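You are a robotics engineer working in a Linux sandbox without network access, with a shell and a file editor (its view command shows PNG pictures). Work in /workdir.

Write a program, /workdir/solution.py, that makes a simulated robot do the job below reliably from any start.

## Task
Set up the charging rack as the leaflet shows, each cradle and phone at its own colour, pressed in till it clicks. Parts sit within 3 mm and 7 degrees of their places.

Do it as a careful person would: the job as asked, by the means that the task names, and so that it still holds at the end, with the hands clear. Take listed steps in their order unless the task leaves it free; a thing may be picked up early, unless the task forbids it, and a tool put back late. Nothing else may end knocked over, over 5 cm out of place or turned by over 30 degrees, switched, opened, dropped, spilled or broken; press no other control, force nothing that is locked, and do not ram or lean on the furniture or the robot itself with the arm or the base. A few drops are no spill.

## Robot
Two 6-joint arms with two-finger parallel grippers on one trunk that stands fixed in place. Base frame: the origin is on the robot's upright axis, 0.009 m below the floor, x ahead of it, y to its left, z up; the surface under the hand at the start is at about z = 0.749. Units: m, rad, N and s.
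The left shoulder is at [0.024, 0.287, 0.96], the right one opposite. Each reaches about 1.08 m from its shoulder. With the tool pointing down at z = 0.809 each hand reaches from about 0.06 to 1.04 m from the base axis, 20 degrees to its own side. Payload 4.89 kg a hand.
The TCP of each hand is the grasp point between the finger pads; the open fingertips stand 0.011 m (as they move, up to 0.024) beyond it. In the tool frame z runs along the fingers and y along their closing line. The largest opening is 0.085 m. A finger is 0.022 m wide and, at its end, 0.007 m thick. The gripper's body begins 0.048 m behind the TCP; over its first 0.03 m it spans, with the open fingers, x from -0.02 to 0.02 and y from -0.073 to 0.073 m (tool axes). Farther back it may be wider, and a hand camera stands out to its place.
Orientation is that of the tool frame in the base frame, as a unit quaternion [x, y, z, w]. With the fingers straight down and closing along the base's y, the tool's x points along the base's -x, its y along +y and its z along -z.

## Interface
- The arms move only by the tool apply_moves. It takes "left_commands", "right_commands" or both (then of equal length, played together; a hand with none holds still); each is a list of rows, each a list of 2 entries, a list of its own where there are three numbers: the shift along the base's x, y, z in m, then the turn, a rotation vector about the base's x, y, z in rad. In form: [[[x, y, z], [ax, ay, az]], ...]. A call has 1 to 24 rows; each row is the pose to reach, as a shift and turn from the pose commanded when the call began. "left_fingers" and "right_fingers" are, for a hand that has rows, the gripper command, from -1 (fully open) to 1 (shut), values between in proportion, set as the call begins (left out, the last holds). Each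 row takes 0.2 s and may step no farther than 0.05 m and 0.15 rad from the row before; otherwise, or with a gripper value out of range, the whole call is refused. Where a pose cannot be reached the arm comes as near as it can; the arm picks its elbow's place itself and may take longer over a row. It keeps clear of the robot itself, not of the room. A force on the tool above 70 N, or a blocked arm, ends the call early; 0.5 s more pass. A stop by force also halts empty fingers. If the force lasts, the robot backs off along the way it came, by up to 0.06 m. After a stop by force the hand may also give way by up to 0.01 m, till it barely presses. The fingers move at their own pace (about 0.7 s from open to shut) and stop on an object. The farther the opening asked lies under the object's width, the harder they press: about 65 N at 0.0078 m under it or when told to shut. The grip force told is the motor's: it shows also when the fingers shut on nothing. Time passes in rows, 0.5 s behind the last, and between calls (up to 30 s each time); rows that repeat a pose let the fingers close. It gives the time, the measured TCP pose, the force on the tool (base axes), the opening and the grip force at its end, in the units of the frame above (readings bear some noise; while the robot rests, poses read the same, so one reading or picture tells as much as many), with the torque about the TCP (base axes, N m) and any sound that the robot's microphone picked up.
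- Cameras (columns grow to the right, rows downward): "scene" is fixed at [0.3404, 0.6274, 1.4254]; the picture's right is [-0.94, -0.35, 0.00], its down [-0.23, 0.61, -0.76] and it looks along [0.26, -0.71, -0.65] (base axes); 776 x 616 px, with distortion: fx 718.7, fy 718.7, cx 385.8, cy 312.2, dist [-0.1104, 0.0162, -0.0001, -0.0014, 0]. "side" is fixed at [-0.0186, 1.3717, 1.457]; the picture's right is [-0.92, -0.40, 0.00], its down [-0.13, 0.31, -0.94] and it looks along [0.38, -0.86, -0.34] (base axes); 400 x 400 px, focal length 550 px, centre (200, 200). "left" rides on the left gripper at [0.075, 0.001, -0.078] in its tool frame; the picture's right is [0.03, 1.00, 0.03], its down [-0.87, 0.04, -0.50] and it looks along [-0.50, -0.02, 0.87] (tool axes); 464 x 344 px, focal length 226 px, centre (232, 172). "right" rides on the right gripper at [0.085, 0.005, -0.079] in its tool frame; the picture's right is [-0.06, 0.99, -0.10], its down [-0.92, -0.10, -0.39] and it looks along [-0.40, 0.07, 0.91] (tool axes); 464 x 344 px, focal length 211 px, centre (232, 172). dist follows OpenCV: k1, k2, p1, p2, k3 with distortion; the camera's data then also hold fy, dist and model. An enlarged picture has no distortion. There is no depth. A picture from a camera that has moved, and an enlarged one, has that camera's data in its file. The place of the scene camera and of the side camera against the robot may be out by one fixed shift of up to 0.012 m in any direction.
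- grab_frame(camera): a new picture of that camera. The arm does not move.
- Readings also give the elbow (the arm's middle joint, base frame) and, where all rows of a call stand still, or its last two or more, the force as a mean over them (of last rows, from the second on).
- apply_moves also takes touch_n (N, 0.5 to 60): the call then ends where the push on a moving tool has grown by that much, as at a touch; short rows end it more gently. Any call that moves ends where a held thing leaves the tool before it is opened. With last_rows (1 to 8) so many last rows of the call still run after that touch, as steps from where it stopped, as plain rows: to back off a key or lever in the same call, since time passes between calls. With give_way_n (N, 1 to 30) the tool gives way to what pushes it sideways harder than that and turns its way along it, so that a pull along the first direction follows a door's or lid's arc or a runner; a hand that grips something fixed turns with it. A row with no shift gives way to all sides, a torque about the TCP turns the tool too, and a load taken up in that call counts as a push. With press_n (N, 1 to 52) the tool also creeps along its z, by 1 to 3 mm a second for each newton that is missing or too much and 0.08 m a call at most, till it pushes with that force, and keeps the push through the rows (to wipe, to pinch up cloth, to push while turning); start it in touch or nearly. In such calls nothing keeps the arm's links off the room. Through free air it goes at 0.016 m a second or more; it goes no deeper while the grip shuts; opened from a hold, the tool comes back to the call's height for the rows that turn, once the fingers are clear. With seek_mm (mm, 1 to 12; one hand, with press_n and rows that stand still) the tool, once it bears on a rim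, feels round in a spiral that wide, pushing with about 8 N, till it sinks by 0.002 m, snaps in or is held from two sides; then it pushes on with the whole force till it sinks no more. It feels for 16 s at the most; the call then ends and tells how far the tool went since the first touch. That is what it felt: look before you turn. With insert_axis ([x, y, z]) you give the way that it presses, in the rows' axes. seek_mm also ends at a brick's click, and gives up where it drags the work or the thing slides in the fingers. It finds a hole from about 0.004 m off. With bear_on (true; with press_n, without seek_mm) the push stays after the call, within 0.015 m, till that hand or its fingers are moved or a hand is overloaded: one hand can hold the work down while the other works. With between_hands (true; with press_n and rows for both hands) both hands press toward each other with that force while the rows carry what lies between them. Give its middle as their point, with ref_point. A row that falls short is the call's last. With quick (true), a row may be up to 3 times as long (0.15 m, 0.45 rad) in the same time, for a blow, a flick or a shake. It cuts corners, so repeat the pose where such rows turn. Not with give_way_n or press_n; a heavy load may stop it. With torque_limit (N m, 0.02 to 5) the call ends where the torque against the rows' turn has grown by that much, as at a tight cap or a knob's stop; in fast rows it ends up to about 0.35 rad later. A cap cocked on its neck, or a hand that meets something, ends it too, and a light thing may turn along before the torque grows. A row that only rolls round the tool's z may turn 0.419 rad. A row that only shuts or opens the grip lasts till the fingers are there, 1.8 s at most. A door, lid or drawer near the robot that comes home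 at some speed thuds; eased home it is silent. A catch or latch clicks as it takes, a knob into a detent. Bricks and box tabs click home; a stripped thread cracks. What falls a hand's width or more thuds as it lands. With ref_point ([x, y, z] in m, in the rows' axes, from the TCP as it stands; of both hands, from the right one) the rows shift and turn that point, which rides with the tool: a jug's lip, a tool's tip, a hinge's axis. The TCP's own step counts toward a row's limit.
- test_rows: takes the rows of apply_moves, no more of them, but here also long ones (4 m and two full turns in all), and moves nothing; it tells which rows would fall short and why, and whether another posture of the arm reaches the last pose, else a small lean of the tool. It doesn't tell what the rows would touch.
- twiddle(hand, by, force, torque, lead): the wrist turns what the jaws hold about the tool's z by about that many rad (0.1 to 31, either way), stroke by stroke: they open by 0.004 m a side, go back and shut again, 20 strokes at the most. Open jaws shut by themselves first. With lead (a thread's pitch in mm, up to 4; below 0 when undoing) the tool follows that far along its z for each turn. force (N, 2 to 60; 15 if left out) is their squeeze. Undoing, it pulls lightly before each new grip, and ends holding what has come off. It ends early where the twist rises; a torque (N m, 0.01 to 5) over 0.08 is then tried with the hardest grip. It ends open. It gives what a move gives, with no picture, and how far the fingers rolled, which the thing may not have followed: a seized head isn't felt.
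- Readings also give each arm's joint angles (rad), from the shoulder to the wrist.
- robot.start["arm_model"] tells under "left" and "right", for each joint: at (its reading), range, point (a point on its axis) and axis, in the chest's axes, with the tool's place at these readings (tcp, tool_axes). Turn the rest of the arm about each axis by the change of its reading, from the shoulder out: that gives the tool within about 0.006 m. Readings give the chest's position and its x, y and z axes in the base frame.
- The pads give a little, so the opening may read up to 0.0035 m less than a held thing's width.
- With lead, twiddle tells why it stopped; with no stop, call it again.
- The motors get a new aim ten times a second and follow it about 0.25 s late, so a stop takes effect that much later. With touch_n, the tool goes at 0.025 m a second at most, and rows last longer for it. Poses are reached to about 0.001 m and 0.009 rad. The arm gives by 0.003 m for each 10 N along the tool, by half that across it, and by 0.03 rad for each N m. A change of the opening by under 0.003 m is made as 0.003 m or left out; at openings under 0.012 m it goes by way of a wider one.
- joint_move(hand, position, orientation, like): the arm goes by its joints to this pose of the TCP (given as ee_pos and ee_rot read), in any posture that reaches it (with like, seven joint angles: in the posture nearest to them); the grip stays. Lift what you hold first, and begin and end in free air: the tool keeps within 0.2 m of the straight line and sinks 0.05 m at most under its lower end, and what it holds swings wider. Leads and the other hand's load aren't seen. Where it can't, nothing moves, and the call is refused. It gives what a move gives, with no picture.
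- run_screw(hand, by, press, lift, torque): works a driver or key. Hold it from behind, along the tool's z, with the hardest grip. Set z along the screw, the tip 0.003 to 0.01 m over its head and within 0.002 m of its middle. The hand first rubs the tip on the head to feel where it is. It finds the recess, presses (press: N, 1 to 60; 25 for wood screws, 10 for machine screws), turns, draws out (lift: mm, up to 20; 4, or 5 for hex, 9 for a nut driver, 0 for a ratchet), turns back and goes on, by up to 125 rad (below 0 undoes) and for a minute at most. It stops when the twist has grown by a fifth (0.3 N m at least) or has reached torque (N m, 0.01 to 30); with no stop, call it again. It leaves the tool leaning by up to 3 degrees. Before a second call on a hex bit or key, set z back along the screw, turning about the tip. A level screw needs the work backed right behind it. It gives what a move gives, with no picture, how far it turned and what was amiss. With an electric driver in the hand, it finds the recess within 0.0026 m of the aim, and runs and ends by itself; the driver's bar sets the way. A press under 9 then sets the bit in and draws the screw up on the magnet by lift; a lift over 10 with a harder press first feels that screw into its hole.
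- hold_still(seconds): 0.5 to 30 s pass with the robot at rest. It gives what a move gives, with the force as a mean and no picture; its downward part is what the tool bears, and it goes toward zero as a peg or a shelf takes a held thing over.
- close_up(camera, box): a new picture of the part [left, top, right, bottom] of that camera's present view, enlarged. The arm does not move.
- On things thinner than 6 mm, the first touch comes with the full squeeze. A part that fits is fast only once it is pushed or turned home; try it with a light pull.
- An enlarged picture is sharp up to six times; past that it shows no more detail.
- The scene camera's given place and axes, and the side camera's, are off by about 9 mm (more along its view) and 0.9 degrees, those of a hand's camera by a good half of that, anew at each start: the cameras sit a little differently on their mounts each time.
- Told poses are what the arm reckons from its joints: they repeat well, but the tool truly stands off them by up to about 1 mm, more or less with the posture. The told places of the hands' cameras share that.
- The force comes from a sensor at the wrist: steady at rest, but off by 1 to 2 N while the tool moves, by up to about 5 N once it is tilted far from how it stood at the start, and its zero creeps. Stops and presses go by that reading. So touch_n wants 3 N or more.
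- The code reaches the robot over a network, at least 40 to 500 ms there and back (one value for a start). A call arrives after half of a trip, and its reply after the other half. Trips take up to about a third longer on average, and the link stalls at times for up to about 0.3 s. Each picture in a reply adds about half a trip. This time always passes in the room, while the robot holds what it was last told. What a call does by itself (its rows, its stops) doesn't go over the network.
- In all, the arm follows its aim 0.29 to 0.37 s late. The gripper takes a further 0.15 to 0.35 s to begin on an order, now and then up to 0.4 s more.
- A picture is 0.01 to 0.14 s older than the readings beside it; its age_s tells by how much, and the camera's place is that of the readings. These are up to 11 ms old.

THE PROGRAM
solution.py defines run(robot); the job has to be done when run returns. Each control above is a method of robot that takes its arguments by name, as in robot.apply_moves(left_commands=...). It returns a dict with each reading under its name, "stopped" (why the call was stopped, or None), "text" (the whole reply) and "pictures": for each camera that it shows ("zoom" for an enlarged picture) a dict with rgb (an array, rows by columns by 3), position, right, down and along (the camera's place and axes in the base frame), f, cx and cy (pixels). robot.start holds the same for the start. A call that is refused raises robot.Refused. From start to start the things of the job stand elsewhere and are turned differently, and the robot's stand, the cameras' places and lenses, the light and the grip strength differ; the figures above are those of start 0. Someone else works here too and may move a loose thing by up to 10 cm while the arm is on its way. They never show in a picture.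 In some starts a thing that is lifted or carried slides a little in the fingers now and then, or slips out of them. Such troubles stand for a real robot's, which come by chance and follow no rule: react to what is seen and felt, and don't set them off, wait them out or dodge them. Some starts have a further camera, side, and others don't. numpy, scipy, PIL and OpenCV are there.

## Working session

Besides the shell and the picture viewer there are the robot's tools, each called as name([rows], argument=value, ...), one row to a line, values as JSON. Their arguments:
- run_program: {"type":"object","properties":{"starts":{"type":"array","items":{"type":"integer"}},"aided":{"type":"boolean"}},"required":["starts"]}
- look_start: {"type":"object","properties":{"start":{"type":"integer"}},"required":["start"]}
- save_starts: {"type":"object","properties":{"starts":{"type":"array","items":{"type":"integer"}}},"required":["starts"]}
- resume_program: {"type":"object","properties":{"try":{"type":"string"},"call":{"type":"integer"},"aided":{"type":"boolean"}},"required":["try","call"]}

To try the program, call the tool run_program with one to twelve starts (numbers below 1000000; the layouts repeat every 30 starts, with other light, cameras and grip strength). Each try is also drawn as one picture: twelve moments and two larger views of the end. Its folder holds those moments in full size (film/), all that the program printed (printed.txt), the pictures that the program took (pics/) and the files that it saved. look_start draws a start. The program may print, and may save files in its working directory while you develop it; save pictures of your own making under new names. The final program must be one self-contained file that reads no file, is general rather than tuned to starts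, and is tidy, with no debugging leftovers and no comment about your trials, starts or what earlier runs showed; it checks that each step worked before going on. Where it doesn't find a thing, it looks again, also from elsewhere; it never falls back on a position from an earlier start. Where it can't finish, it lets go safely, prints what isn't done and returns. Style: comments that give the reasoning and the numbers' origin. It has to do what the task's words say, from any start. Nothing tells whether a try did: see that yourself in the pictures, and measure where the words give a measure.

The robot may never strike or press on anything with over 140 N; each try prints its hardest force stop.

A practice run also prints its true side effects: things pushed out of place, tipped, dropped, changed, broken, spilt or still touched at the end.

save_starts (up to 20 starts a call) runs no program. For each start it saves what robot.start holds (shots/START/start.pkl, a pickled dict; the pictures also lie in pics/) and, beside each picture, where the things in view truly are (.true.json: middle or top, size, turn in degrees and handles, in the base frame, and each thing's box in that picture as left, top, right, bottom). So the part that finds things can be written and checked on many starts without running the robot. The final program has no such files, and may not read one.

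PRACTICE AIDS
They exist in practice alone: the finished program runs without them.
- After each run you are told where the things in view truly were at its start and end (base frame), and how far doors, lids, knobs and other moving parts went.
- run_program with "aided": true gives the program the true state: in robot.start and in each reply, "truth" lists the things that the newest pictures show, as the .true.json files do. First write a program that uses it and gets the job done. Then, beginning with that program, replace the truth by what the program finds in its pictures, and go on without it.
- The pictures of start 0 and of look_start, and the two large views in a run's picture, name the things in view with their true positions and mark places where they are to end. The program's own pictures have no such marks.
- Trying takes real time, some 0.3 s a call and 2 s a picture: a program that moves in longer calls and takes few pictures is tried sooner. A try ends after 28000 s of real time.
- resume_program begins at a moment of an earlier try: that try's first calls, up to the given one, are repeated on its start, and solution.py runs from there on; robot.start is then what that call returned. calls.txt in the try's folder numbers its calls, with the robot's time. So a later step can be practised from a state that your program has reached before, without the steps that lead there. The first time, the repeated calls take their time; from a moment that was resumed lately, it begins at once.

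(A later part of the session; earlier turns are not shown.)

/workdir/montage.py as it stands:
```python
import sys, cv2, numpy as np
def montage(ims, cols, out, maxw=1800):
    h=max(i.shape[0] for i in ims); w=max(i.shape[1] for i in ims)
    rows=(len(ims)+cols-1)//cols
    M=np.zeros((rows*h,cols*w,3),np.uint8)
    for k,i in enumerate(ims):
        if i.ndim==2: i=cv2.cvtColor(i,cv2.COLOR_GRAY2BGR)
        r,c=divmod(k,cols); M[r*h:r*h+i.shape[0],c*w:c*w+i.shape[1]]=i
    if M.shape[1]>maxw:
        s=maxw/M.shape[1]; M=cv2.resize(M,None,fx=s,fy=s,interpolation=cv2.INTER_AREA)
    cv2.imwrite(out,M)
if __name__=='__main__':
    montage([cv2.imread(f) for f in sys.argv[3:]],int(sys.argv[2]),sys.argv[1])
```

View /workdir/tmp/a.png

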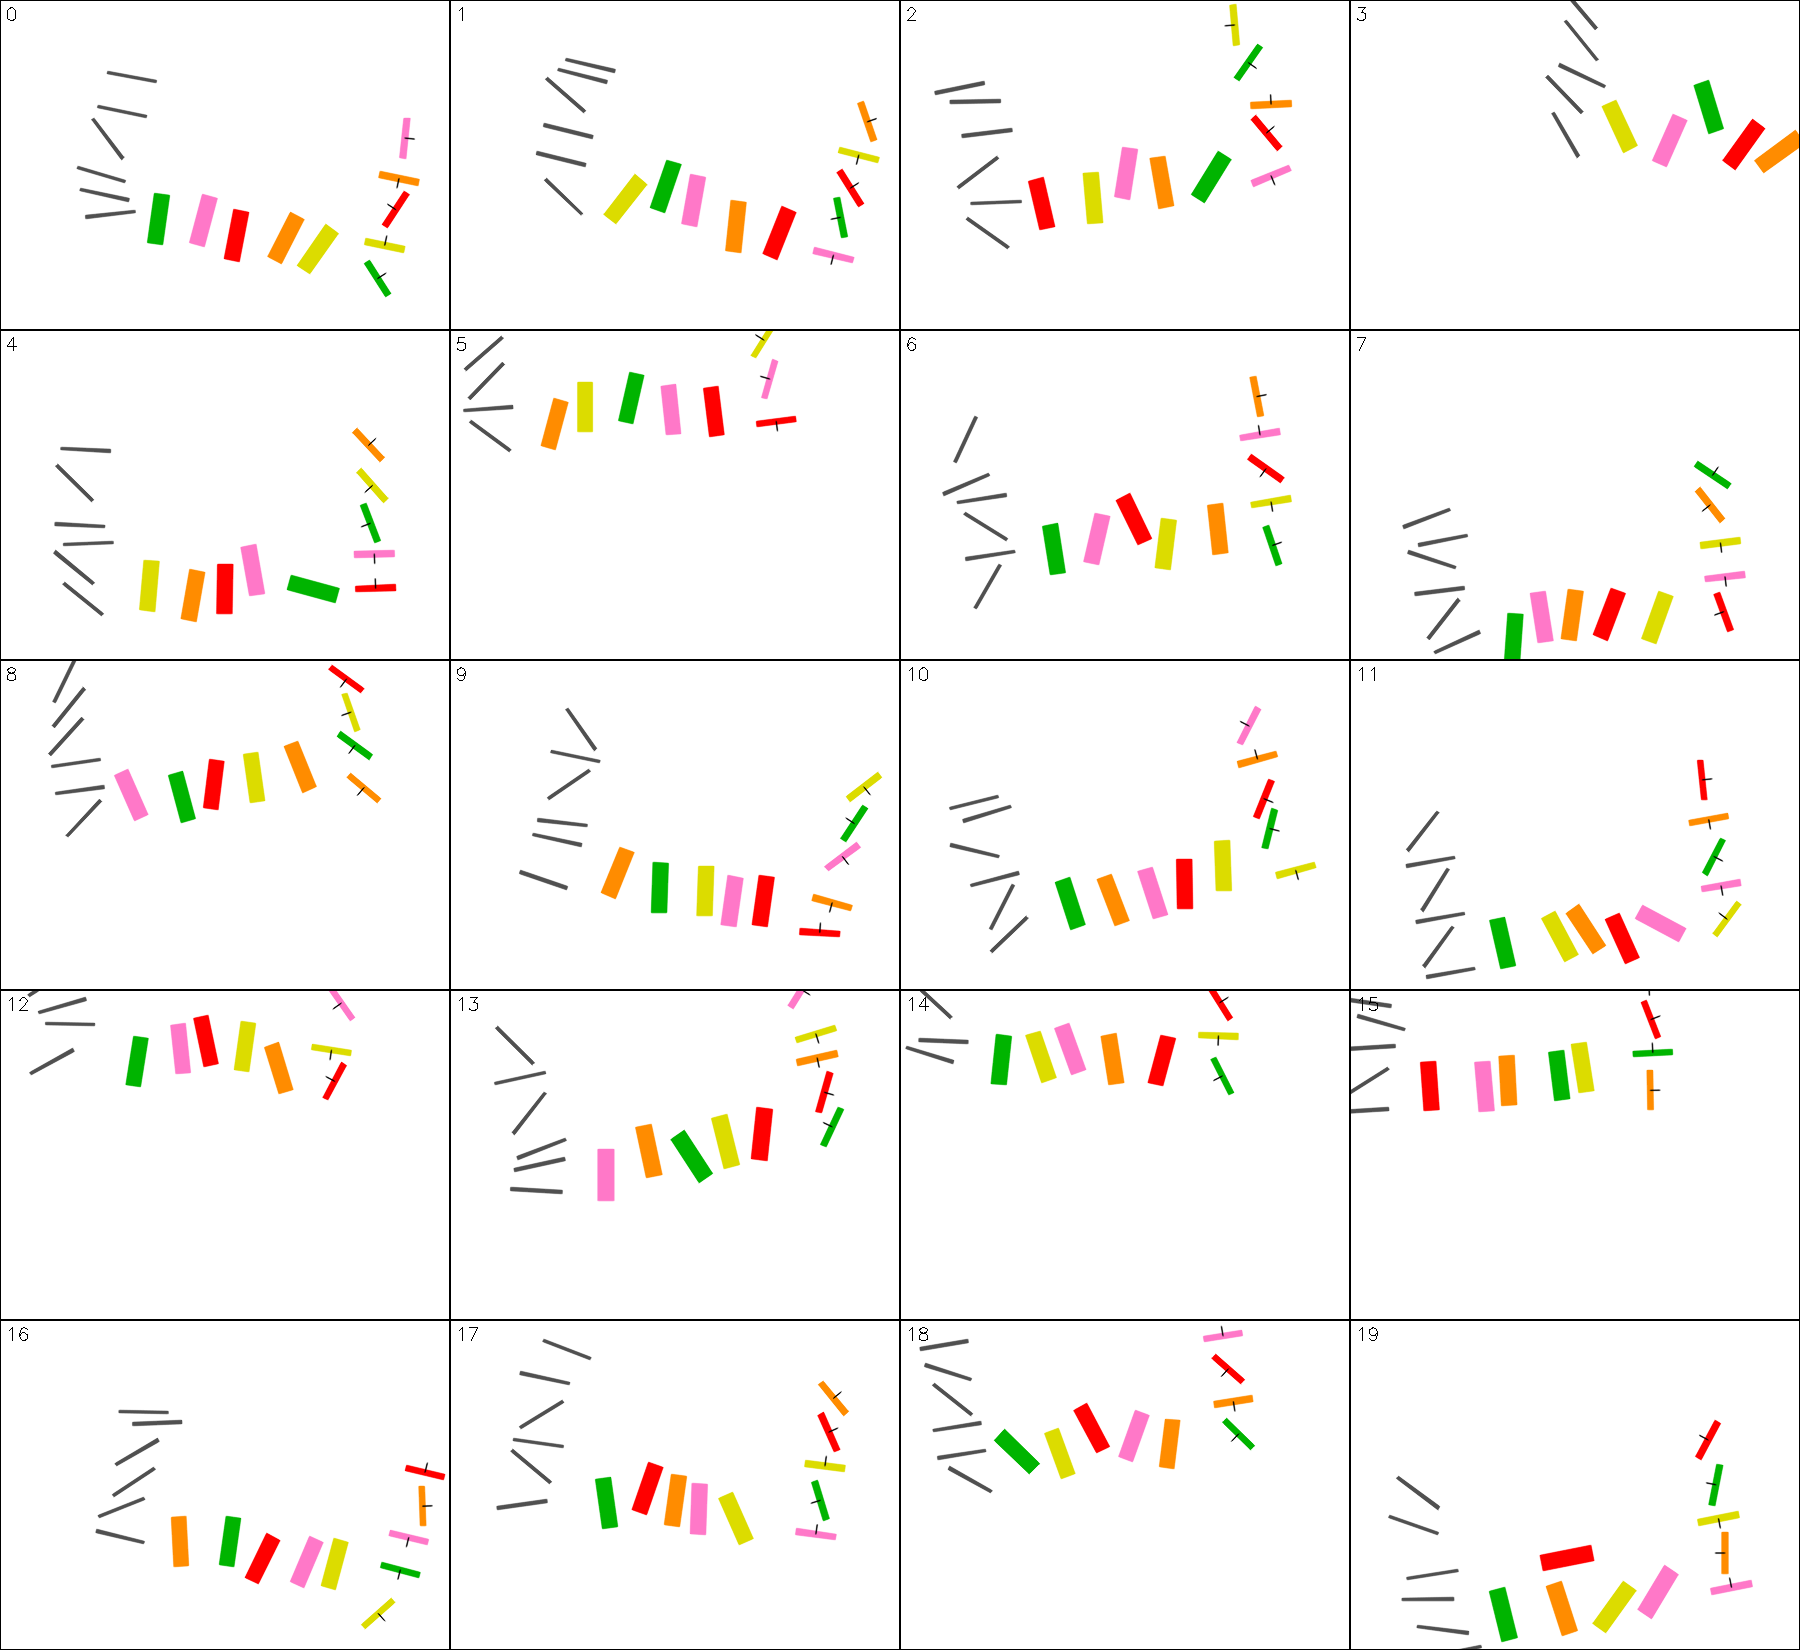

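View /workdir/runs/002_start0/film.png

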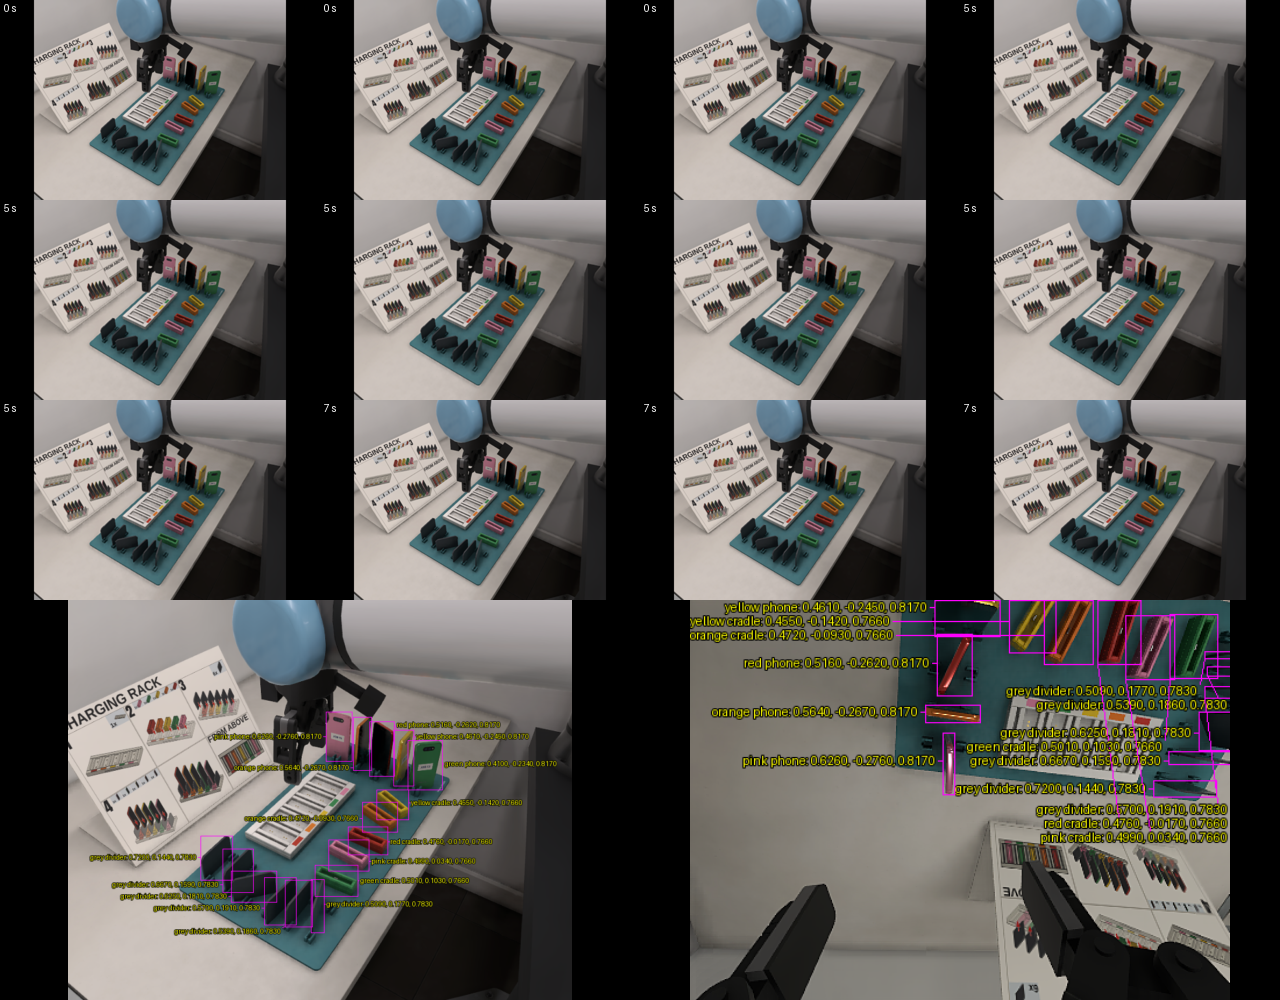

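```bash
cd /workdir; cat > util.py <<'EOF'
import json,pickle,glob,numpy as np
np.set_printoptions(precision=4,suppress=True,linewidth=200)
def load(s):
    st=pickle.load(open(f'/workdir/shots/{s}/start.pkl','rb'))
    T={}
    for f in glob.glob(f'/workdir/shots/{s}/pics/*.true.json'):
        for t in json.load(open(f))['things']:
            T[(t['name'],tuple(t.get('centre',[])))]=t
    return st,list(T.values())
EOF
python3 - <<'EOF'
from util import *
import cv2
def rect(t):
    c=np.array(t['centre'][:2]);a=np.radians(t['yaw']);u=np.array([np.cos(a),np.sin(a)]);v=np.array([-u[1],u[0]])
    return np.array([c+i*u*t['size'][0]/2+j*v*t['size'][1]/2 for i,j in((1,1),(1,-1),(-1,-1),(-1,1))])
def gap(A,B):
    return min(min(-cv2.pointPolygonTest((B*1000).astype(np.float32),tuple(p*1000),True) for p in A),min(-cv2.pointPolygonTest((A*1000).astype(np.float32),tuple(p*1000),True) for p in B))
for s in range(20):
    st,T=load(s)
    out=[]
    for k,y in(('divider',.42),('phone',-.42)):
        L=[t for t in T if k in t['name']]
        d=max(np.hypot(t['centre'][0]-.06,t['centre'][1]-y) for t in L)
        z=L[0]['foot_top_z'][1]+0.005+.242-.96
        r=np.hypot(np.sqrt(.817**2-z**2)+.1,.127)
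        out+=[k,max(t['centre'][0] for t in L),round(r-d,3)]
    g={k:round(min(gap(rect(a),rect(b)) for a in T if k in a['name'] for b in T if b is not a),1) for k in('cradle','divider','phone')}
    print(s,*out,g,st['chest position'],st['arm_model']['left']['point'][0])
EOF
```

```text
0 divider 0.72 0.204 phone 0.626 0.325 {'cradle': 23.2, 'divider': 15.1, 'phone': 13.4} [0.0001, -0.0001, 0.96] [0.06, 0.42, 0.0]
1 divider 0.738 0.185 phone 0.651 0.308 {'cradle': 17.2, 'divider': 13.8, 'phone': 16.8} [0.0002, 0.0002, 0.96] [0.06, 0.42, 0.0]
2 divider 0.703 0.257 phone 0.8 0.128 {'cradle': 18.1, 'divider': 14.2, 'phone': 11.6} [-0.0001, 0.0, 0.9599] [0.06, 0.42, 0.0]
3 divider 0.863 0.001 phone 0.766 0.201 {'cradle': 16.6, 'divider': 15.2, 'phone': 17.3} [0.0002, -0.0, 0.9602] [0.06, 0.42, 0.0]
4 divider 0.654 0.291 phone 0.661 0.275 {'cradle': 17.3, 'divider': 14.2, 'phone': 12.4} [-0.0, -0.0001, 0.9601] [0.06, 0.42, 0.0]
5 divider 0.889 0.083 phone 0.917 0.005 {'cradle': 15.7, 'divider': 14.5, 'phone': 19.2} [0.0, -0.0002, 0.9599] [0.06, 0.42, 0.0]
6 divider 0.67 0.286 phone 0.736 0.199 {'cradle': 11.4, 'divider': 14.0, 'phone': 22.7} [0.0001, 0.0001, 0.96] [0.06, 0.42, 0.0]
7 divider 0.549 0.396 phone 0.615 0.318 {'cradle': 13.3, 'divider': 11.6, 'phone': 18.1} [0.0001, -0.0, 0.9599] [0.06, 0.42, 0.0]
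8 divider 0.808 0.154 phone 0.86 0.076 {'cradle': 17.0, 'divider': 15.1, 'phone': 12.7} [-0.0002, -0.0002, 0.9601] [0.06, 0.42, 0.0]
9 divider 0.732 0.195 phone 0.643 0.313 {'cradle': 15.9, 'divider': 13.4, 'phone': 10.7} [0.0001, -0.0001, 0.9601] [0.06, 0.42, 0.0]
10 divider 0.619 0.33 phone 0.737 0.194 {'cradle': 17.3, 'divider': 11.8, 'phone': 12.4} [-0.0, -0.0001, 0.96] [0.06, 0.42, 0.0]
11 divider 0.575 0.374 phone 0.654 0.277 {'cradle': 14.3, 'divider': 12.4, 'phone': 15.9} [-0.0002, -0.0, 0.9599] [0.06, 0.42, 0.0]
12 divider 0.951 0.007 phone 0.912 0.027 {'cradle': 14.8, 'divider': 15.3, 'phone': 13.3} [-0.0, 0.0, 0.9602] [0.06, 0.42, 0.0]
13 divider 0.753 0.205 phone 0.839 0.096 {'cradle': 20.2, 'divider': 12.7, 'phone': 19.4} [0.0001, -0.0, 0.96] [0.06, 0.42, 0.0]
14 divider 0.94 0.032 phone 0.922 0.007 {'cradle': 22.6, 'divider': 13.2, 'phone': 19.9} [-0.0001, 0.0001, 0.96] [0.06, 0.42, 0.0]
15 divider 0.879 0.096 phone 0.897 0.018 {'cradle': 12.3, 'divider': 18.4, 'phone': 17.3} [0.0001, 0.0001, 0.9601] [0.06, 0.42, 0.0]
16 divider 0.697 0.22 phone 0.604 0.357 {'cradle': 15.2, 'divider': 11.5, 'phone': 17.5} [-0.0002, 0.0, 0.9599] [0.06, 0.42, 0.0]
17 divider 0.793 0.144 phone 0.718 0.227 {'cradle': 10.5, 'divider': 13.1, 'phone': 18.4} [0.0001, 0.0001, 0.9599] [0.06, 0.42, 0.0]
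18 divider 0.8 0.168 phone 0.875 0.049 {'cradle': 19.3, 'divider': 12.2, 'phone': 20.7} [0.0, -0.0, 0.96] [0.06, 0.42, 0.0]
19 divider 0.573 0.379 phone 0.654 0.279 {'cradle': 18.2, 'divider': 20.7, 'phone': 16.4} [0.0001, -0.0001, 0.96] [0.06, 0.42, 0.0]
```

save_starts(starts=[30,35,42,44,45,72,74])

```text
shots/30: start.pkl, pics/000_scene.true.json, pics/000_right.true.json, pics/000_left.true.json, pics/000_side.true.json
shots/35: start.pkl, pics/000_scene.true.json, pics/000_right.true.json, pics/000_left.true.json, pics/000_side.true.json
shots/42: start.pkl, pics/000_scene.true.json, pics/000_right.true.json, pics/000_left.true.json, pics/000_side.true.json
shots/44: start.pkl, pics/000_scene.true.json, pics/000_right.true.json, pics/000_left.true.json, pics/000_side.true.json
shots/45: start.pkl, pics/000_scene.true.json, pics/000_right.true.json, pics/000_left.true.json, pics/000_side.true.json
shots/72: start.pkl, pics/000_scene.true.json, pics/000_right.true.json, pics/000_left.true.json, pics/000_side.true.json
shots/74: start.pkl, pics/000_scene.true.json, pics/000_right.true.json, pics/000_left.true.json, pics/000_side.true.json
```

```bash
cd /workdir; python3 - <<'EOF'
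from util import *
for s in (0,30,5,35,12,42,72,14,44,74):
    st,T=load(s)
    T.sort(key=lambda t:(t['name'],t['centre']))
    print(s,[(t['centre'],t['yaw'],t['size'][2]) for t in T[:3]],st['pictures']['scene']['position'],st['pictures']['left']['f'],st['left_ee_pos'])
EOF
cat > solution.py <<'EOF'
import numpy as np, time, pickle
from scipy.spatial.transform import Rotation as Rot
def run(robot):
    st = robot.start
    cmd = {h:(np.array(st[h+'_ee_pos']),Rot.from_quat(st[h+'_ee_rot'])) for h in('left','right')}
    DOWN=Rot.from_quat([0,1,0,0])
    def go(h,p,R,**kw):
        p0,R0=cmd[h]; d=np.array(p)-p0; w=(R*R0.inv()).as_rotvec()
        n=int(max(np.linalg.norm(d)/0.045,np.linalg.norm(w)/0.14))+1
        rows=[[list(d*(i+1)/n),list(w*(i+1)/n)] for i in range(n)]
        t=time.time()
        r=robot.apply_moves(**{h+'_commands':rows},**kw)
        cmd[h]=(np.array(p),R)
        print('go',n,round(time.time()-t,2),r['t'],r['stopped'],np.array(r[h+'_ee_pos'])-p,(Rot.from_quat(r[h+'_ee_rot'])*R.inv()).as_rotvec(),list(r['pictures']))
        return r
    def pic(h):
        t=time.time()
        r=robot.grab_frame(camera=h); print('grab',time.time()-t, r.keys(), r['text'][:100])
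        t=time.time()
        r=robot.close_up(camera=h,box=[116,0,348,172]); print('zoom',time.time()-t,r.keys(),{k:(v if k!='rgb' else v.shape) for k,v in r['pictures']['zoom'].items()})
    r=go('left',[0.54,0.35,1.06],DOWN); print(r['text']); print({k:v for k,v in r.items() if k not in('pictures','text')})
    r=go('right',[0.66,-0.05,0.90],DOWN); pic('right')
    r=robot.hold_still(seconds=0.5); print(r['text'])
    r=robot.hold_still(seconds=0.5); print(r['right_ee_pos'],r['right_ee_rot'])
    t=time.time();r=robot.close_up(camera='right',box=[0,0,464,344]); print(time.time()-t,r['pictures']['zoom']['rgb'].shape)
    t=time.time();r=robot.close_up(camera='right',box=[0,0,464,150]); print(time.time()-t,r['pictures']['zoom']['rgb'].shape)
    t=time.time();r=robot.close_up(camera='right',box=[200,0,260,200]); print(time.time()-t,r['pictures']['zoom']['rgb'].shape)
    r=go('right',[0.64,-0.05,0.82],DOWN,right_fingers=0.2); pic('right')
    r=robot.hold_still(seconds=1); print(r['right_width'])
    robot.grab_frame(camera='scene')
    robot.close_up(camera='scene',box=[260,100,460,360])
    r=go('right',[0.64,-0.05,0.86],Rot.from_rotvec([0,0,1.2])*DOWN,right_fingers=0.7); pic('right')
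    r=robot.hold_still(seconds=1); print(r['right_width'])
    robot.close_up(camera='side',box=[140,130,260,250])
    r=go('right',[0.64,-0.05,0.86],Rot.from_rotvec([0,0,-0.4])*DOWN,right_fingers=0.7)
    robot.close_up(camera='side',box=[140,130,260,250])
    r=robot.test_rows(right_commands=[[[0.5,0,0],[0,0,0]]]); print(r)
    r=go('right',[0.64,-0.05,1.0],DOWN)
EOF
```

```text
0 [([0.501, 0.103, 0.766], -98.0, 0.023), ([0.41, -0.234, 0.817], -58.0, 0.126), ([0.509, 0.177, 0.783], -174.0, 0.057)] [0.3404 0.6274 1.4254] 226.3 [0.5398, 0.1516, 1.0593]
30 [([0.501, 0.103, 0.766], -98.0, 0.023), ([0.41, -0.234, 0.817], -58.0, 0.126), ([0.509, 0.178, 0.783], -174.0, 0.057)] [0.8838 0.4128 1.5406] 211.8 [0.5508, 0.248, 1.0059]
5 [([0.734, 0.068, 0.758], 77.0, 0.022), ([0.917, -0.127, 0.808], -176.0, 0.123), ([0.675, 0.285, 0.774], -36.0, 0.056)] [ 1.2588 -0.289   1.4837] 221.4 [0.6658, 0.3132, 0.9977]
35 [([0.734, 0.068, 0.758], 77.0, 0.022), ([0.917, -0.127, 0.808], -176.0, 0.123), ([0.675, 0.285, 0.774], -36.0, 0.056)] [0.696  0.6434 1.5022] 205.9 [0.5281, 0.2889, 1.0632]
12 [([0.728, 0.136, 0.764], 81.0, 0.022), ([0.869, -0.18, 0.815], 178.0, 0.123), ([0.728, 0.267, 0.781], 29.0, 0.056)] [0.8366 0.6667 1.4452] 233.3 [0.6847, 0.3883, 1.0335]
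42 [([0.728, 0.136, 0.764], 81.0, 0.022), ([0.869, -0.18, 0.815], 178.0, 0.123), ([0.728, 0.267, 0.781], 29.0, 0.056)] [0.7284 0.6392 1.4748] 212.2 [0.6333, 0.2549, 1.0003]
72 [([0.728, 0.136, 0.764], 81.0, 0.022), ([0.869, -0.18, 0.815], 178.0, 0.123), ([0.728, 0.267, 0.781], 29.0, 0.056)] [0.5467 0.6628 1.8948] 205.9 [0.5568, 0.2483, 1.0383]
14 [([0.731, 0.191, 0.758], -96.0, 0.023), ([0.706, -0.149, 0.809], 117.0, 0.124), ([0.739, 0.301, 0.775], -17.0, 0.056)] [0.5497 0.7167 1.3953] 208.4 [0.515, 0.2206, 1.0854]
44 [([0.731, 0.191, 0.758], -96.0, 0.023), ([0.706, -0.149, 0.809], 117.0, 0.124), ([0.739, 0.301, 0.775], -17.0, 0.056)] [0.5132 0.7495 1.3226] 210.3 [0.5634, 0.3287, 1.0593]
74 [([0.731, 0.191, 0.758], -96.0, 0.023), ([0.706, -0.149, 0.809], 117.0, 0.124), ([0.739, 0.301, 0.775], -17.0, 0.056)] [ 0.6333 -0.4509  1.5584] 222.2 [0.6308, 0.3744, 1.0399]
```

run_program(starts=[0])

```text
start 0: the program ran to its end; ended at 29 s after 24 calls; force stops 0; side effects: none; picture: runs/004_start0/film.png
truly, at the start (base frame, m): grey divider middle [0.509, 0.177, 0.783], turned -174.0 degrees; grey divider middle [0.539, 0.186, 0.783], turned 168.0 degrees; grey divider middle [0.57, 0.191, 0.783], turned 163.0 degrees; grey divider middle [0.625, 0.181, 0.783], turned 127.0 degrees; grey divider middle [0.667, 0.159, 0.783], turned 168.0 degrees; grey divider middle [0.72, 0.144, 0.783], turned 169.0 degrees; red cradle middle [0.476, -0.017, 0.766], turned 79.0 degrees; red phone middle [0.516, -0.262, 0.817], turned 57.0 degrees; orange cradle middle [0.472, -0.093, 0.766], turned -117.0 degrees; orange phone middle [0.564, -0.267, 0.817], turned 168.0 degrees; yellow cradle middle [0.455, -0.142, 0.766], turned -125.0 degrees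; yellow phone middle [0.461, -0.245, 0.817], turned -12.0 degrees; green cradle middle [0.501, 0.103, 0.766], turned -98.0 degrees; green phone middle [0.41, -0.234, 0.817], turned -58.0 degrees; pink cradle middle [0.499, 0.034, 0.766], turned 75.0 degrees; pink phone middle [0.626, -0.276, 0.817], turned -96.0 degrees
truly, at the end (base frame, m): grey divider middle [0.509, 0.177, 0.783], turned -174.0 degrees; grey divider middle [0.539, 0.186, 0.783], turned 168.0 degrees; grey divider middle [0.57, 0.191, 0.783], turned 163.0 degrees; grey divider middle [0.625, 0.181, 0.783], turned 127.0 degrees; grey divider middle [0.667, 0.159, 0.783], turned 168.0 degrees; grey divider middle [0.72, 0.144, 0.783], turned 169.0 degrees; red cradle middle [0.476, -0.017, 0.766], turned 79.0 degrees; red phone middle [0.516, -0.262, 0.817], turned 57.0 degrees; orange cradle middle [0.472, -0.093, 0.766], turned -117.0 degrees; orange phone middle [0.564, -0.267, 0.817], turned 168.0 degrees; yellow cradle middle [0.455, -0.142, 0.766], turned -125.0 degrees; yellow phone middle [0.461, -0.245, 0.817], turned -12.0 degrees; green cradle middle [0.501, 0.103, 0.766], turned -98.0 degrees; green phone middle [0.41, -0.234, 0.817], turned -58.0 degrees; pink cradle middle [0.499, 0.034, 0.766], turned 75.0 degrees; pink phone middle [0.626, -0.276, 0.817], turned -96.0 degrees
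]
left_ee_rot: [0.0, 1.0, 0.0, 0.0]
left_force: [-0.3, -0.1, 0.6]
left_mean force: [-0.09, -0.25, 0.5]
left_wrist_torque: [0.01, -0.04, 0.01]
left_width: 0.0851
left_finger_force: 0.1
left_joint angles: [-0.136, -0.04, 0.0, 1.824, 1.784, 1.571, -0.136]
left_elbow: [0.044, 0.4112, 1.3851]
right_ee_pos: [0.66, -0.0499, 0.8995]
right_ee_rot: [0.0, 1.0, 0.0, 0.0]
right_force: [-0.6, -0.1, 0.2]
right_mean force: [-0.51, -0.15, 0.37]
right_wrist_torque: [0.01, -0.1, -0.01]
right_width: 0.0851
right_finger_force: 0.1
right_joint angles: [0.361, 0.597, 0.0, 1.422, 2.019, 1.571, 0.363]
right_elbow: [0.2811, -0.329, 1.3109]
chest position: [0.0001, -0.0001, 0.96]
chest axes: [[1.0, 0.0, 0.0], [0.0, 1.0, 0.0], [0.0, 0.0, 1.0]]
[0.66, -0.0498, 0.8995] [0.0, 1.0, 0.0, 0.0]
0.46681690216064453 (344, 464, 3)
0.5283968448638916 (344, 464, 3)
0.466141939163208 (344, 464, 3)
go 2 0.82 12.1 None [ 0.e+00  4.e-04 -1.e-04] [0.         0.00399999 0.        ] []
grab 0.6661279201507568 dict_keys(['stopped', 'text', 'taken', 'pictures']) taken
zoom 0.4752168655395508 dict_keys(['stopped', 'text', '2.00 times; it has an f, cx and cy of its own', 'pictures']) {'position': array([ 0.5552, -0.0441,  0.8982]), 'right': array([0.0638, 0.9928, 0.1022]), 'down': array([ 0.9166, -0.0988,  0.3875]), 'along': array([ 0.3947,  0.069 , -0.9162]), 'f': 422.0, 'cx': 232.0, 'cy': 344.0, 'age_s': 0.018, 'rgb': (344, 464, 3)}
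0.0344
go 9 1.18 19.2 None [ 1.e-04  2.e-04 -2.e-04] [0.         0.         0.00096924] []
grab 0.4471597671508789 dict_keys(['stopped', 'text', 'taken', 'pictures']) taken
zoom 0.49236321449279785 dict_keys(['stopped', 'text', '2.00 times; it has an f, cx and cy of its own', 'pictures']) {'position': array([ 0.6039, -0.1275,  0.9377]), 'right': array([-0.9018,  0.4194,  0.1042]), 'down': array([0.4247, 0.8157, 0.3925]), 'along': array([ 0.0797,  0.3982, -0.9138]), 'f': 422.0, 'cx': 232.0, 'cy': 344.0, 'age_s': 0.014, 'rgb': (344, 464, 3)}
0.0124
go 12 1.42 26.4 None [ 0.0002  0.0002 -0.0002] [-0.00196013  0.00039734 -0.00067461] []
{'stopped': None, 'text': 'right hand would fall short: row 1 (row 1: joint 3 at its end (1 is at the shoulder); short by 0.243 m and 0.0 rad; no clear posture reaches the last pose from here)', 'right hand would fall short': 'row 1 (row 1: joint 3 at its end (1 is at the shoulder); short by 0.243 m and 0.0 rad; no clear posture reaches the last pose from here)', 'pictures': {}}
go 4 0.92 29.3 None [-0.0004  0.0001 -0.0006] [0.    0.002 0.002] []
```

```bash
cd /workdir; head -c 3500 runs/004_start0/printed.txt; cat runs/004_start0/calls.txt | cut -c1-150; ls runs/004_start0/pics/*.png; python3 montage.py tmp/a.png 4 $(ls runs/004_start0/pics/*.png | grep -v 000_ | grep -v scene| grep -v -e 009_zoom)
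```

```text
go 5 0.89 1.9 None [-4.e-04  2.e-04 -1.e-04] [-0.00399999 -0.002       0.        ] []
t: 1.9
left_ee_pos: [0.5396, 0.3502, 1.0599]
left_ee_rot: [0.0, 1.0, -0.002, 0.001]
left_force: [-0.4, -1.0, 0.4]
left_wrist_torque: [0.13, -0.07, 0.02]
left_width: 0.0851
left_finger_force: 0.1
left_joint angles: [-0.138, -0.042, 0.0, 1.826, 1.784, 1.567, -0.138]
left_elbow: [0.0432, 0.411, 1.3851]
right_ee_pos: [0.6234, -0.2958, 1.0796]
right_ee_rot: [0.001, 1.0, 0.0, 0.0]
right_force: [0.5, 0.1, 0.2]
right_wrist_torque: [-0.02, 0.06, -0.01]
right_width: 0.0851
right_finger_force: 0.1
right_joint angles: [-0.017, 0.173, 0.0, 1.545, 1.717, 1.571, -0.017]
right_elbow: [0.1328, -0.414, 1.3793]
left joints allow a turn about the tool's z of: [2.793, -3.142]
chest position: [0.0001, -0.0001, 0.96]
chest axes: [[1.0, 0.0001, 0.0], [-0.0001, 1.0, 0.0001], [0.0, -0.0001, 1.0]]
{'stopped': None, 't': 1.9, 'left_ee_pos': [0.5396, 0.3502, 1.0599], 'left_ee_rot': [0.0, 1.0, -0.002, 0.001], 'left_force': [-0.4, -1.0, 0.4], 'left_wrist_torque': [0.13, -0.07, 0.02], 'left_width': 0.0851, 'left_finger_force': 0.1, 'left_joint angles': [-0.138, -0.042, 0.0, 1.826, 1.784, 1.567, -0.138], 'left_elbow': [0.0432, 0.411, 1.3851], 'right_ee_pos': [0.6234, -0.2958, 1.0796], 'right_ee_rot': [0.001, 1.0, 0.0, 0.0], 'right_force': [0.5, 0.1, 0.2], 'right_wrist_torque': [-0.02, 0.06, -0.01], 'right_width': 0.0851, 'right_finger_force': 0.1, 'right_joint angles': [-0.017, 0.173, 0.0, 1.545, 1.717, 1.571, -0.017], 'right_elbow': [0.1328, -0.414, 1.3793], "left joints allow a turn about the tool's z of": [2.793, -3.142], 'chest position': [0.0001, -0.0001, 0.96], 'chest axes': [[1.0, 0.0001, 0.0], [-0.0001, 1.0, 0.0001], [0.0, -0.0001, 1.0]]}
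go 7 1.11 4.5 None [ 0.      0.0006 -0.0005] [-0.002  0.002  0.   ] []
grab 0.4464106559753418 dict_keys(['stopped', 'text', 'taken', 'pictures']) taken
zoom 0.43300843238830566 dict_keys(['stopped', 'text', '2.00 times; it has an f, cx and cy of its own', 'pictures']) {'position': array([ 0.5748, -0.0447,  0.9776]), 'right': array([0.0634, 0.9927, 0.1034]), 'down': array([ 0.9153, -0.0991,  0.3904]), 'along': array([ 0.3978,  0.0698, -0.9148]), 'f': 422.0, 'cx': 232.0, 'cy': 344.0, 'age_s': 0.045, 'rgb': (344, 464, 3)}
t: 7.0
left_ee_pos: [0.5398, 0.3503, 1.0598]
left_ee_rot: [0.0, 1.0, 0.0, 0.0]
left_force: [-0.3, -0.1, 0.6]
left_mean force: [-0.09, -0.25, 0.5]
left_wrist_torque: [0.01, -0.04, 0.01]
left_width: 0.0851
left_finger_force: 0.1
left_joint angles: [-0.136, -0.04, 0.0, 1.824, 1.784, 1.571, -0.136]
left_elbow: [0.044, 0.4112, 1.3851]
right_ee_pos: [0.66, -0.0499, 0.8995]
right_ee_rot: [0.0, 1.0, 0.0, 0.0]
right_force: [-0.6, -0.1, 0.2]
right_mean force: [-0.51, -0.15, 0.37]
right_wrist_torque: [0.01, -0.1, -0.01]
right_width: 0.0851
right_finger_force: 0.1
right_joint angles: [0.361, 0.597, 0.0, 1.422, 2.019, 1.571, 0.363]
right_elbow: [0.2811, -0.329, 1.3109]
chest position: [0.0001, -0.0001, 0.96]
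chest axes: [[1.0, 0.0, 0.0], [0.0, 1.0, 0.0], [0.0, 0.0, 1.0]]
[0.66, -0.0498, 0.8995] [0.0, 1.0, 0.0, 0.0]
0.46681690216064453 (344, 464, 3)
0.5283968448638916 (344, 464, 3)
0.466141939163208 (344, 464, 3)
go 2 0.82 12.1 None [ 0.e+00  4.e-04 -1.e-04] [0.         0.00399999 0.        ] []
grab 0.6661279201507568 dict_keys(['stopped', 'text', 'taken', 'pictures']) taken
zoom 0.4752168655395508 dict_keys(['stopped', 'text', '2.00 times; it has an f, cx and cy of its own', 'pictures']) {'position': array([ 0.5552, -0.0441,  0.8982]), 'r1 1.9 s apply_moves
2 4.5 s apply_moves
3 4.8 s grab_frame
4 5.5 s close_up
5 7.0 s hold_still
6 8.4 s hold_still
7 8.8 s close_up
8 9.4 s close_up
9 9.9 s close_up
10 12.1 s apply_moves
11 12.5 s grab_frame
12 13.1 s close_up
13 15.2 s hold_still
14 15.6 s grab_frame
15 16.2 s close_up
16 19.2 s apply_moves
17 19.7 s grab_frame
18 20.3 s close_up
19 22.4 s hold_still
20 22.9 s close_up
21 26.4 s apply_moves
22 26.9 s close_up
23 27.5 s test_rows
24 29.3 s apply_moves
runs/004_start0/pics/000_left.png
runs/004_start0/pics/000_right.png
runs/004_start0/pics/000_scene.png
runs/004_start0/pics/000_side.png
runs/004_start0/pics/003_right.png
runs/004_start0/pics/004_zoom.png
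runs/004_start0/pics/008_zoom.png
runs/004_start0/pics/009_zoom.png
runs/004_start0/pics/010_zoom.png
runs/004_start0/pics/013_right.png
runs/004_start0/pics/014_zoom.png
runs/004_start0/pics/016_scene.png
runs/004_start0/pics/017_zoom.png
runs/004_start0/pics/019_right.png
runs/004_start0/pics/020_zoom.png
runs/004_start0/pics/023_zoom.png
runs/004_start0/pics/025_zoom.png
```

View /workdir/tmp/a.png

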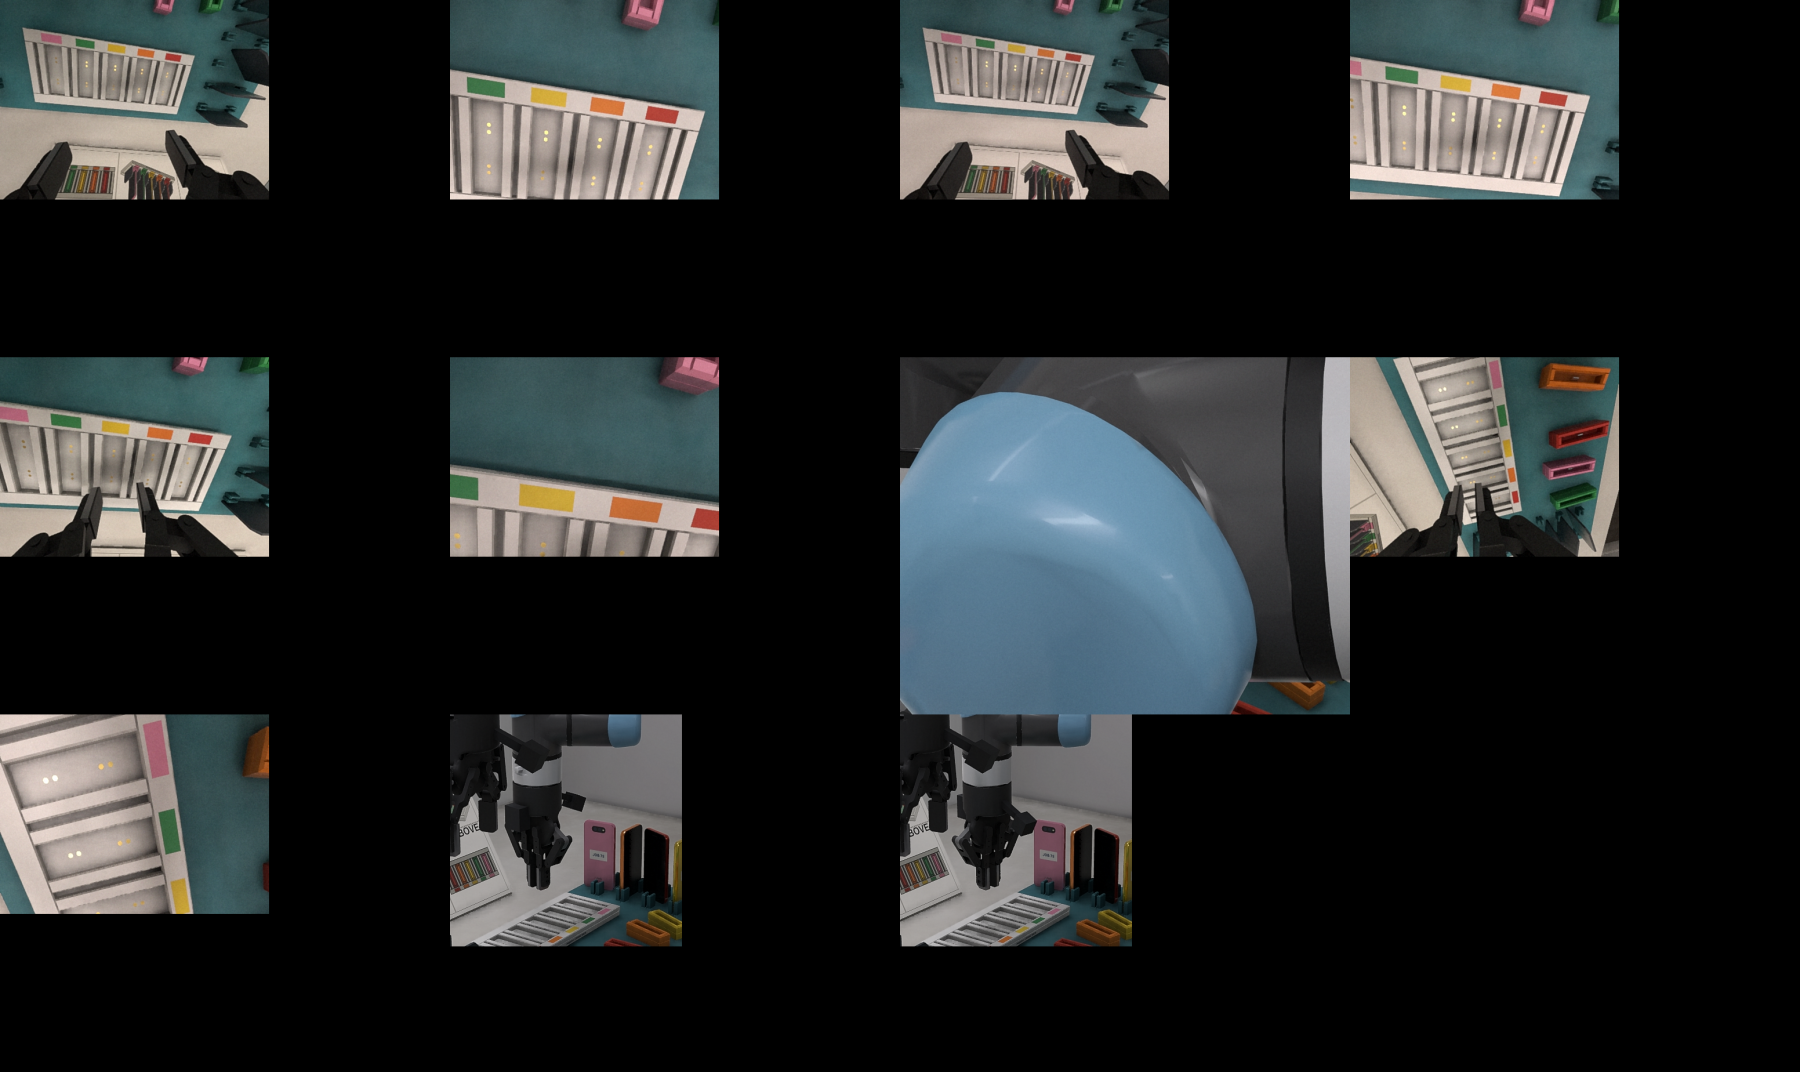

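```bash
cd /workdir; cat > solution.py <<'EOF'
import numpy as np, time, pickle
from scipy.spatial.transform import Rotation as Rot
np.set_printoptions(precision=4,suppress=True,linewidth=200)
def run(robot):
    st = robot.start
    cmd = {h:(np.array(st[h+'_ee_pos']),Rot.from_quat(st[h+'_ee_rot'])) for h in('left','right')}
    mount={h:cmd[h][1].inv().apply(st['pictures'][h]['position']-cmd[h][0]) for h in cmd}
    DOWN=Rot.from_quat([0,1,0,0])
    log=[]; last={}
    def go(h,p,R,settle=3,**kw):
        p0,R0=cmd[h]; d=np.array(p)-p0; w=(R*R0.inv()).as_rotvec()
        n=int(max(np.linalg.norm(d)/0.045,np.linalg.norm(w)/0.14))+1
        rows=[[list(d*(i+1)/n),list(w*(i+1)/n)] for i in range(n)]
        rows+=[rows[-1]]*settle
        r=robot.apply_moves(**{h+'_commands':rows},**kw)
        cmd[h]=(np.array(p),R); last['r']=r
        print('go',n,r['t'],r['stopped'],1000*(np.array(r[h+'_ee_pos'])-p),(Rot.from_quat(r[h+'_ee_rot'])*R.inv()).as_rotvec())
        return r
    def pic(h,tag):
        p=robot.grab_frame(camera=h)['pictures'][h]
        log.append((tag,h,p,last['r'])); return p
    def zoom(h,p,X,k,tag):
        d=np.array(X)-p['position']; u=p['cx']+p['f']*d@p['right']/(d@p['along']); v=p['cy']+p['f']*d@p['down']/(d@p['along'])
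        w,hh=232/k,172/k; u=np.clip(u,w,464-w); v=np.clip(v,hh,344-hh)
        z=robot.close_up(camera=h,box=[int(u-w),int(v-hh),int(u+w),int(v+hh)])['pictures']['zoom']
        log.append((tag,h,z,last['r']))
    def look(h,X,dist,yaw,tx=0,ty=0):
        R=Rot.from_rotvec([0,0,yaw])*Rot.from_rotvec([tx,ty,0])*DOWN
        ray=np.array([-np.sin(.26),0,np.cos(.26)])
        go(h,np.array(X)-R.apply(mount[h]+ray*dist),R)
    C=np.array([0.625,-0.06,0.766]); Y=np.radians(-12)
    ex=np.array([np.cos(Y),np.sin(Y),0]); ey=np.array([-np.sin(Y),np.cos(Y),0])
    L=C-0.045*ex
    for h,o,sg in(('right','left',1),('left','right',-1)):
        go(o,[0.4,0.42*sg,1.08],DOWN)
        for a in((0.36,Y),(0.2,Y),(0.15,Y),(0.24,Y+1.3),(0.24,Y),(0.24,Y-1.3),(0.22,Y,0.45,0),(0.22,Y,-0.45,0),(0.2,Y,0,-0.4),(0.2,Y,0,0.26)):
            look(h,L,*a); p=pic(h,'cal')
        if h=='right':
            for dy in(-0.1,-0.06,0,0.06,0.1):
                for dx in(-0.04,0.04):
                    X=C+dx*ex+dy*ey
                    look(h,X,0.17,Y,0,0.1); p=pic(h,'top'); zoom(h,p,X,4,'topz')
            look(h,C+0.08*ey,0.17,Y,0,-0.45); p=pic(h,'obl')
            for dx in(-0.04,0.04): zoom(h,p,C+0.08*ey+dx*ex,4,'oblz')
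            X=[0.499,0.034,0.777]
            look(h,X,0.17,np.radians(-15),0,0.1); p=pic(h,'crad'); zoom(h,p,X,3,'cradz')
            look(h,X,0.17,np.radians(75),0,-0.3); p=pic(h,'crad'); zoom(h,p,X,3.5,'cradz')
            go(h,[0.62,-0.05,0.9],DOWN)
            for d in (0.0002,0.0004,0.0006,0.001,0.0008,0.0006,0.0004,0,-0.001):
                go(h,[0.62+d,-0.05+d,0.9],DOWN)
        go(h,[0.55,-0.1*sg,1.08],DOWN)
    # the right gripper seen from its front and side by the left camera
    G=np.array([0.5,-0.1,1.05])
    go('left',[0.5,0.3,1.1],DOWN)
    go('right',G,Rot.from_rotvec([0,0,np.pi/2])*DOWN)
    R=Rot.from_rotvec([-1.2,0,0])*DOWN
    ray=np.array([-np.sin(.1),0,np.cos(.1)])
    go('left',G+[0,0.25,0.02]-R.apply(mount['left']),R)
    for f in(-1,0,0.6,1):
        go('right',G,cmd['right'][1],settle=8,right_fingers=f)
        p=pic('left','grip'); zoom('left',p,G+[0,0,0.03],2.5,'gripz')
    go('right',G,DOWN); p=pic('left','grip'); zoom('left',p,G+[-0.03,0,0.06],1.6,'gripz')
    pickle.dump((st,log),open('log.pkl','wb'))
EOF
```

```text
(no output)
```

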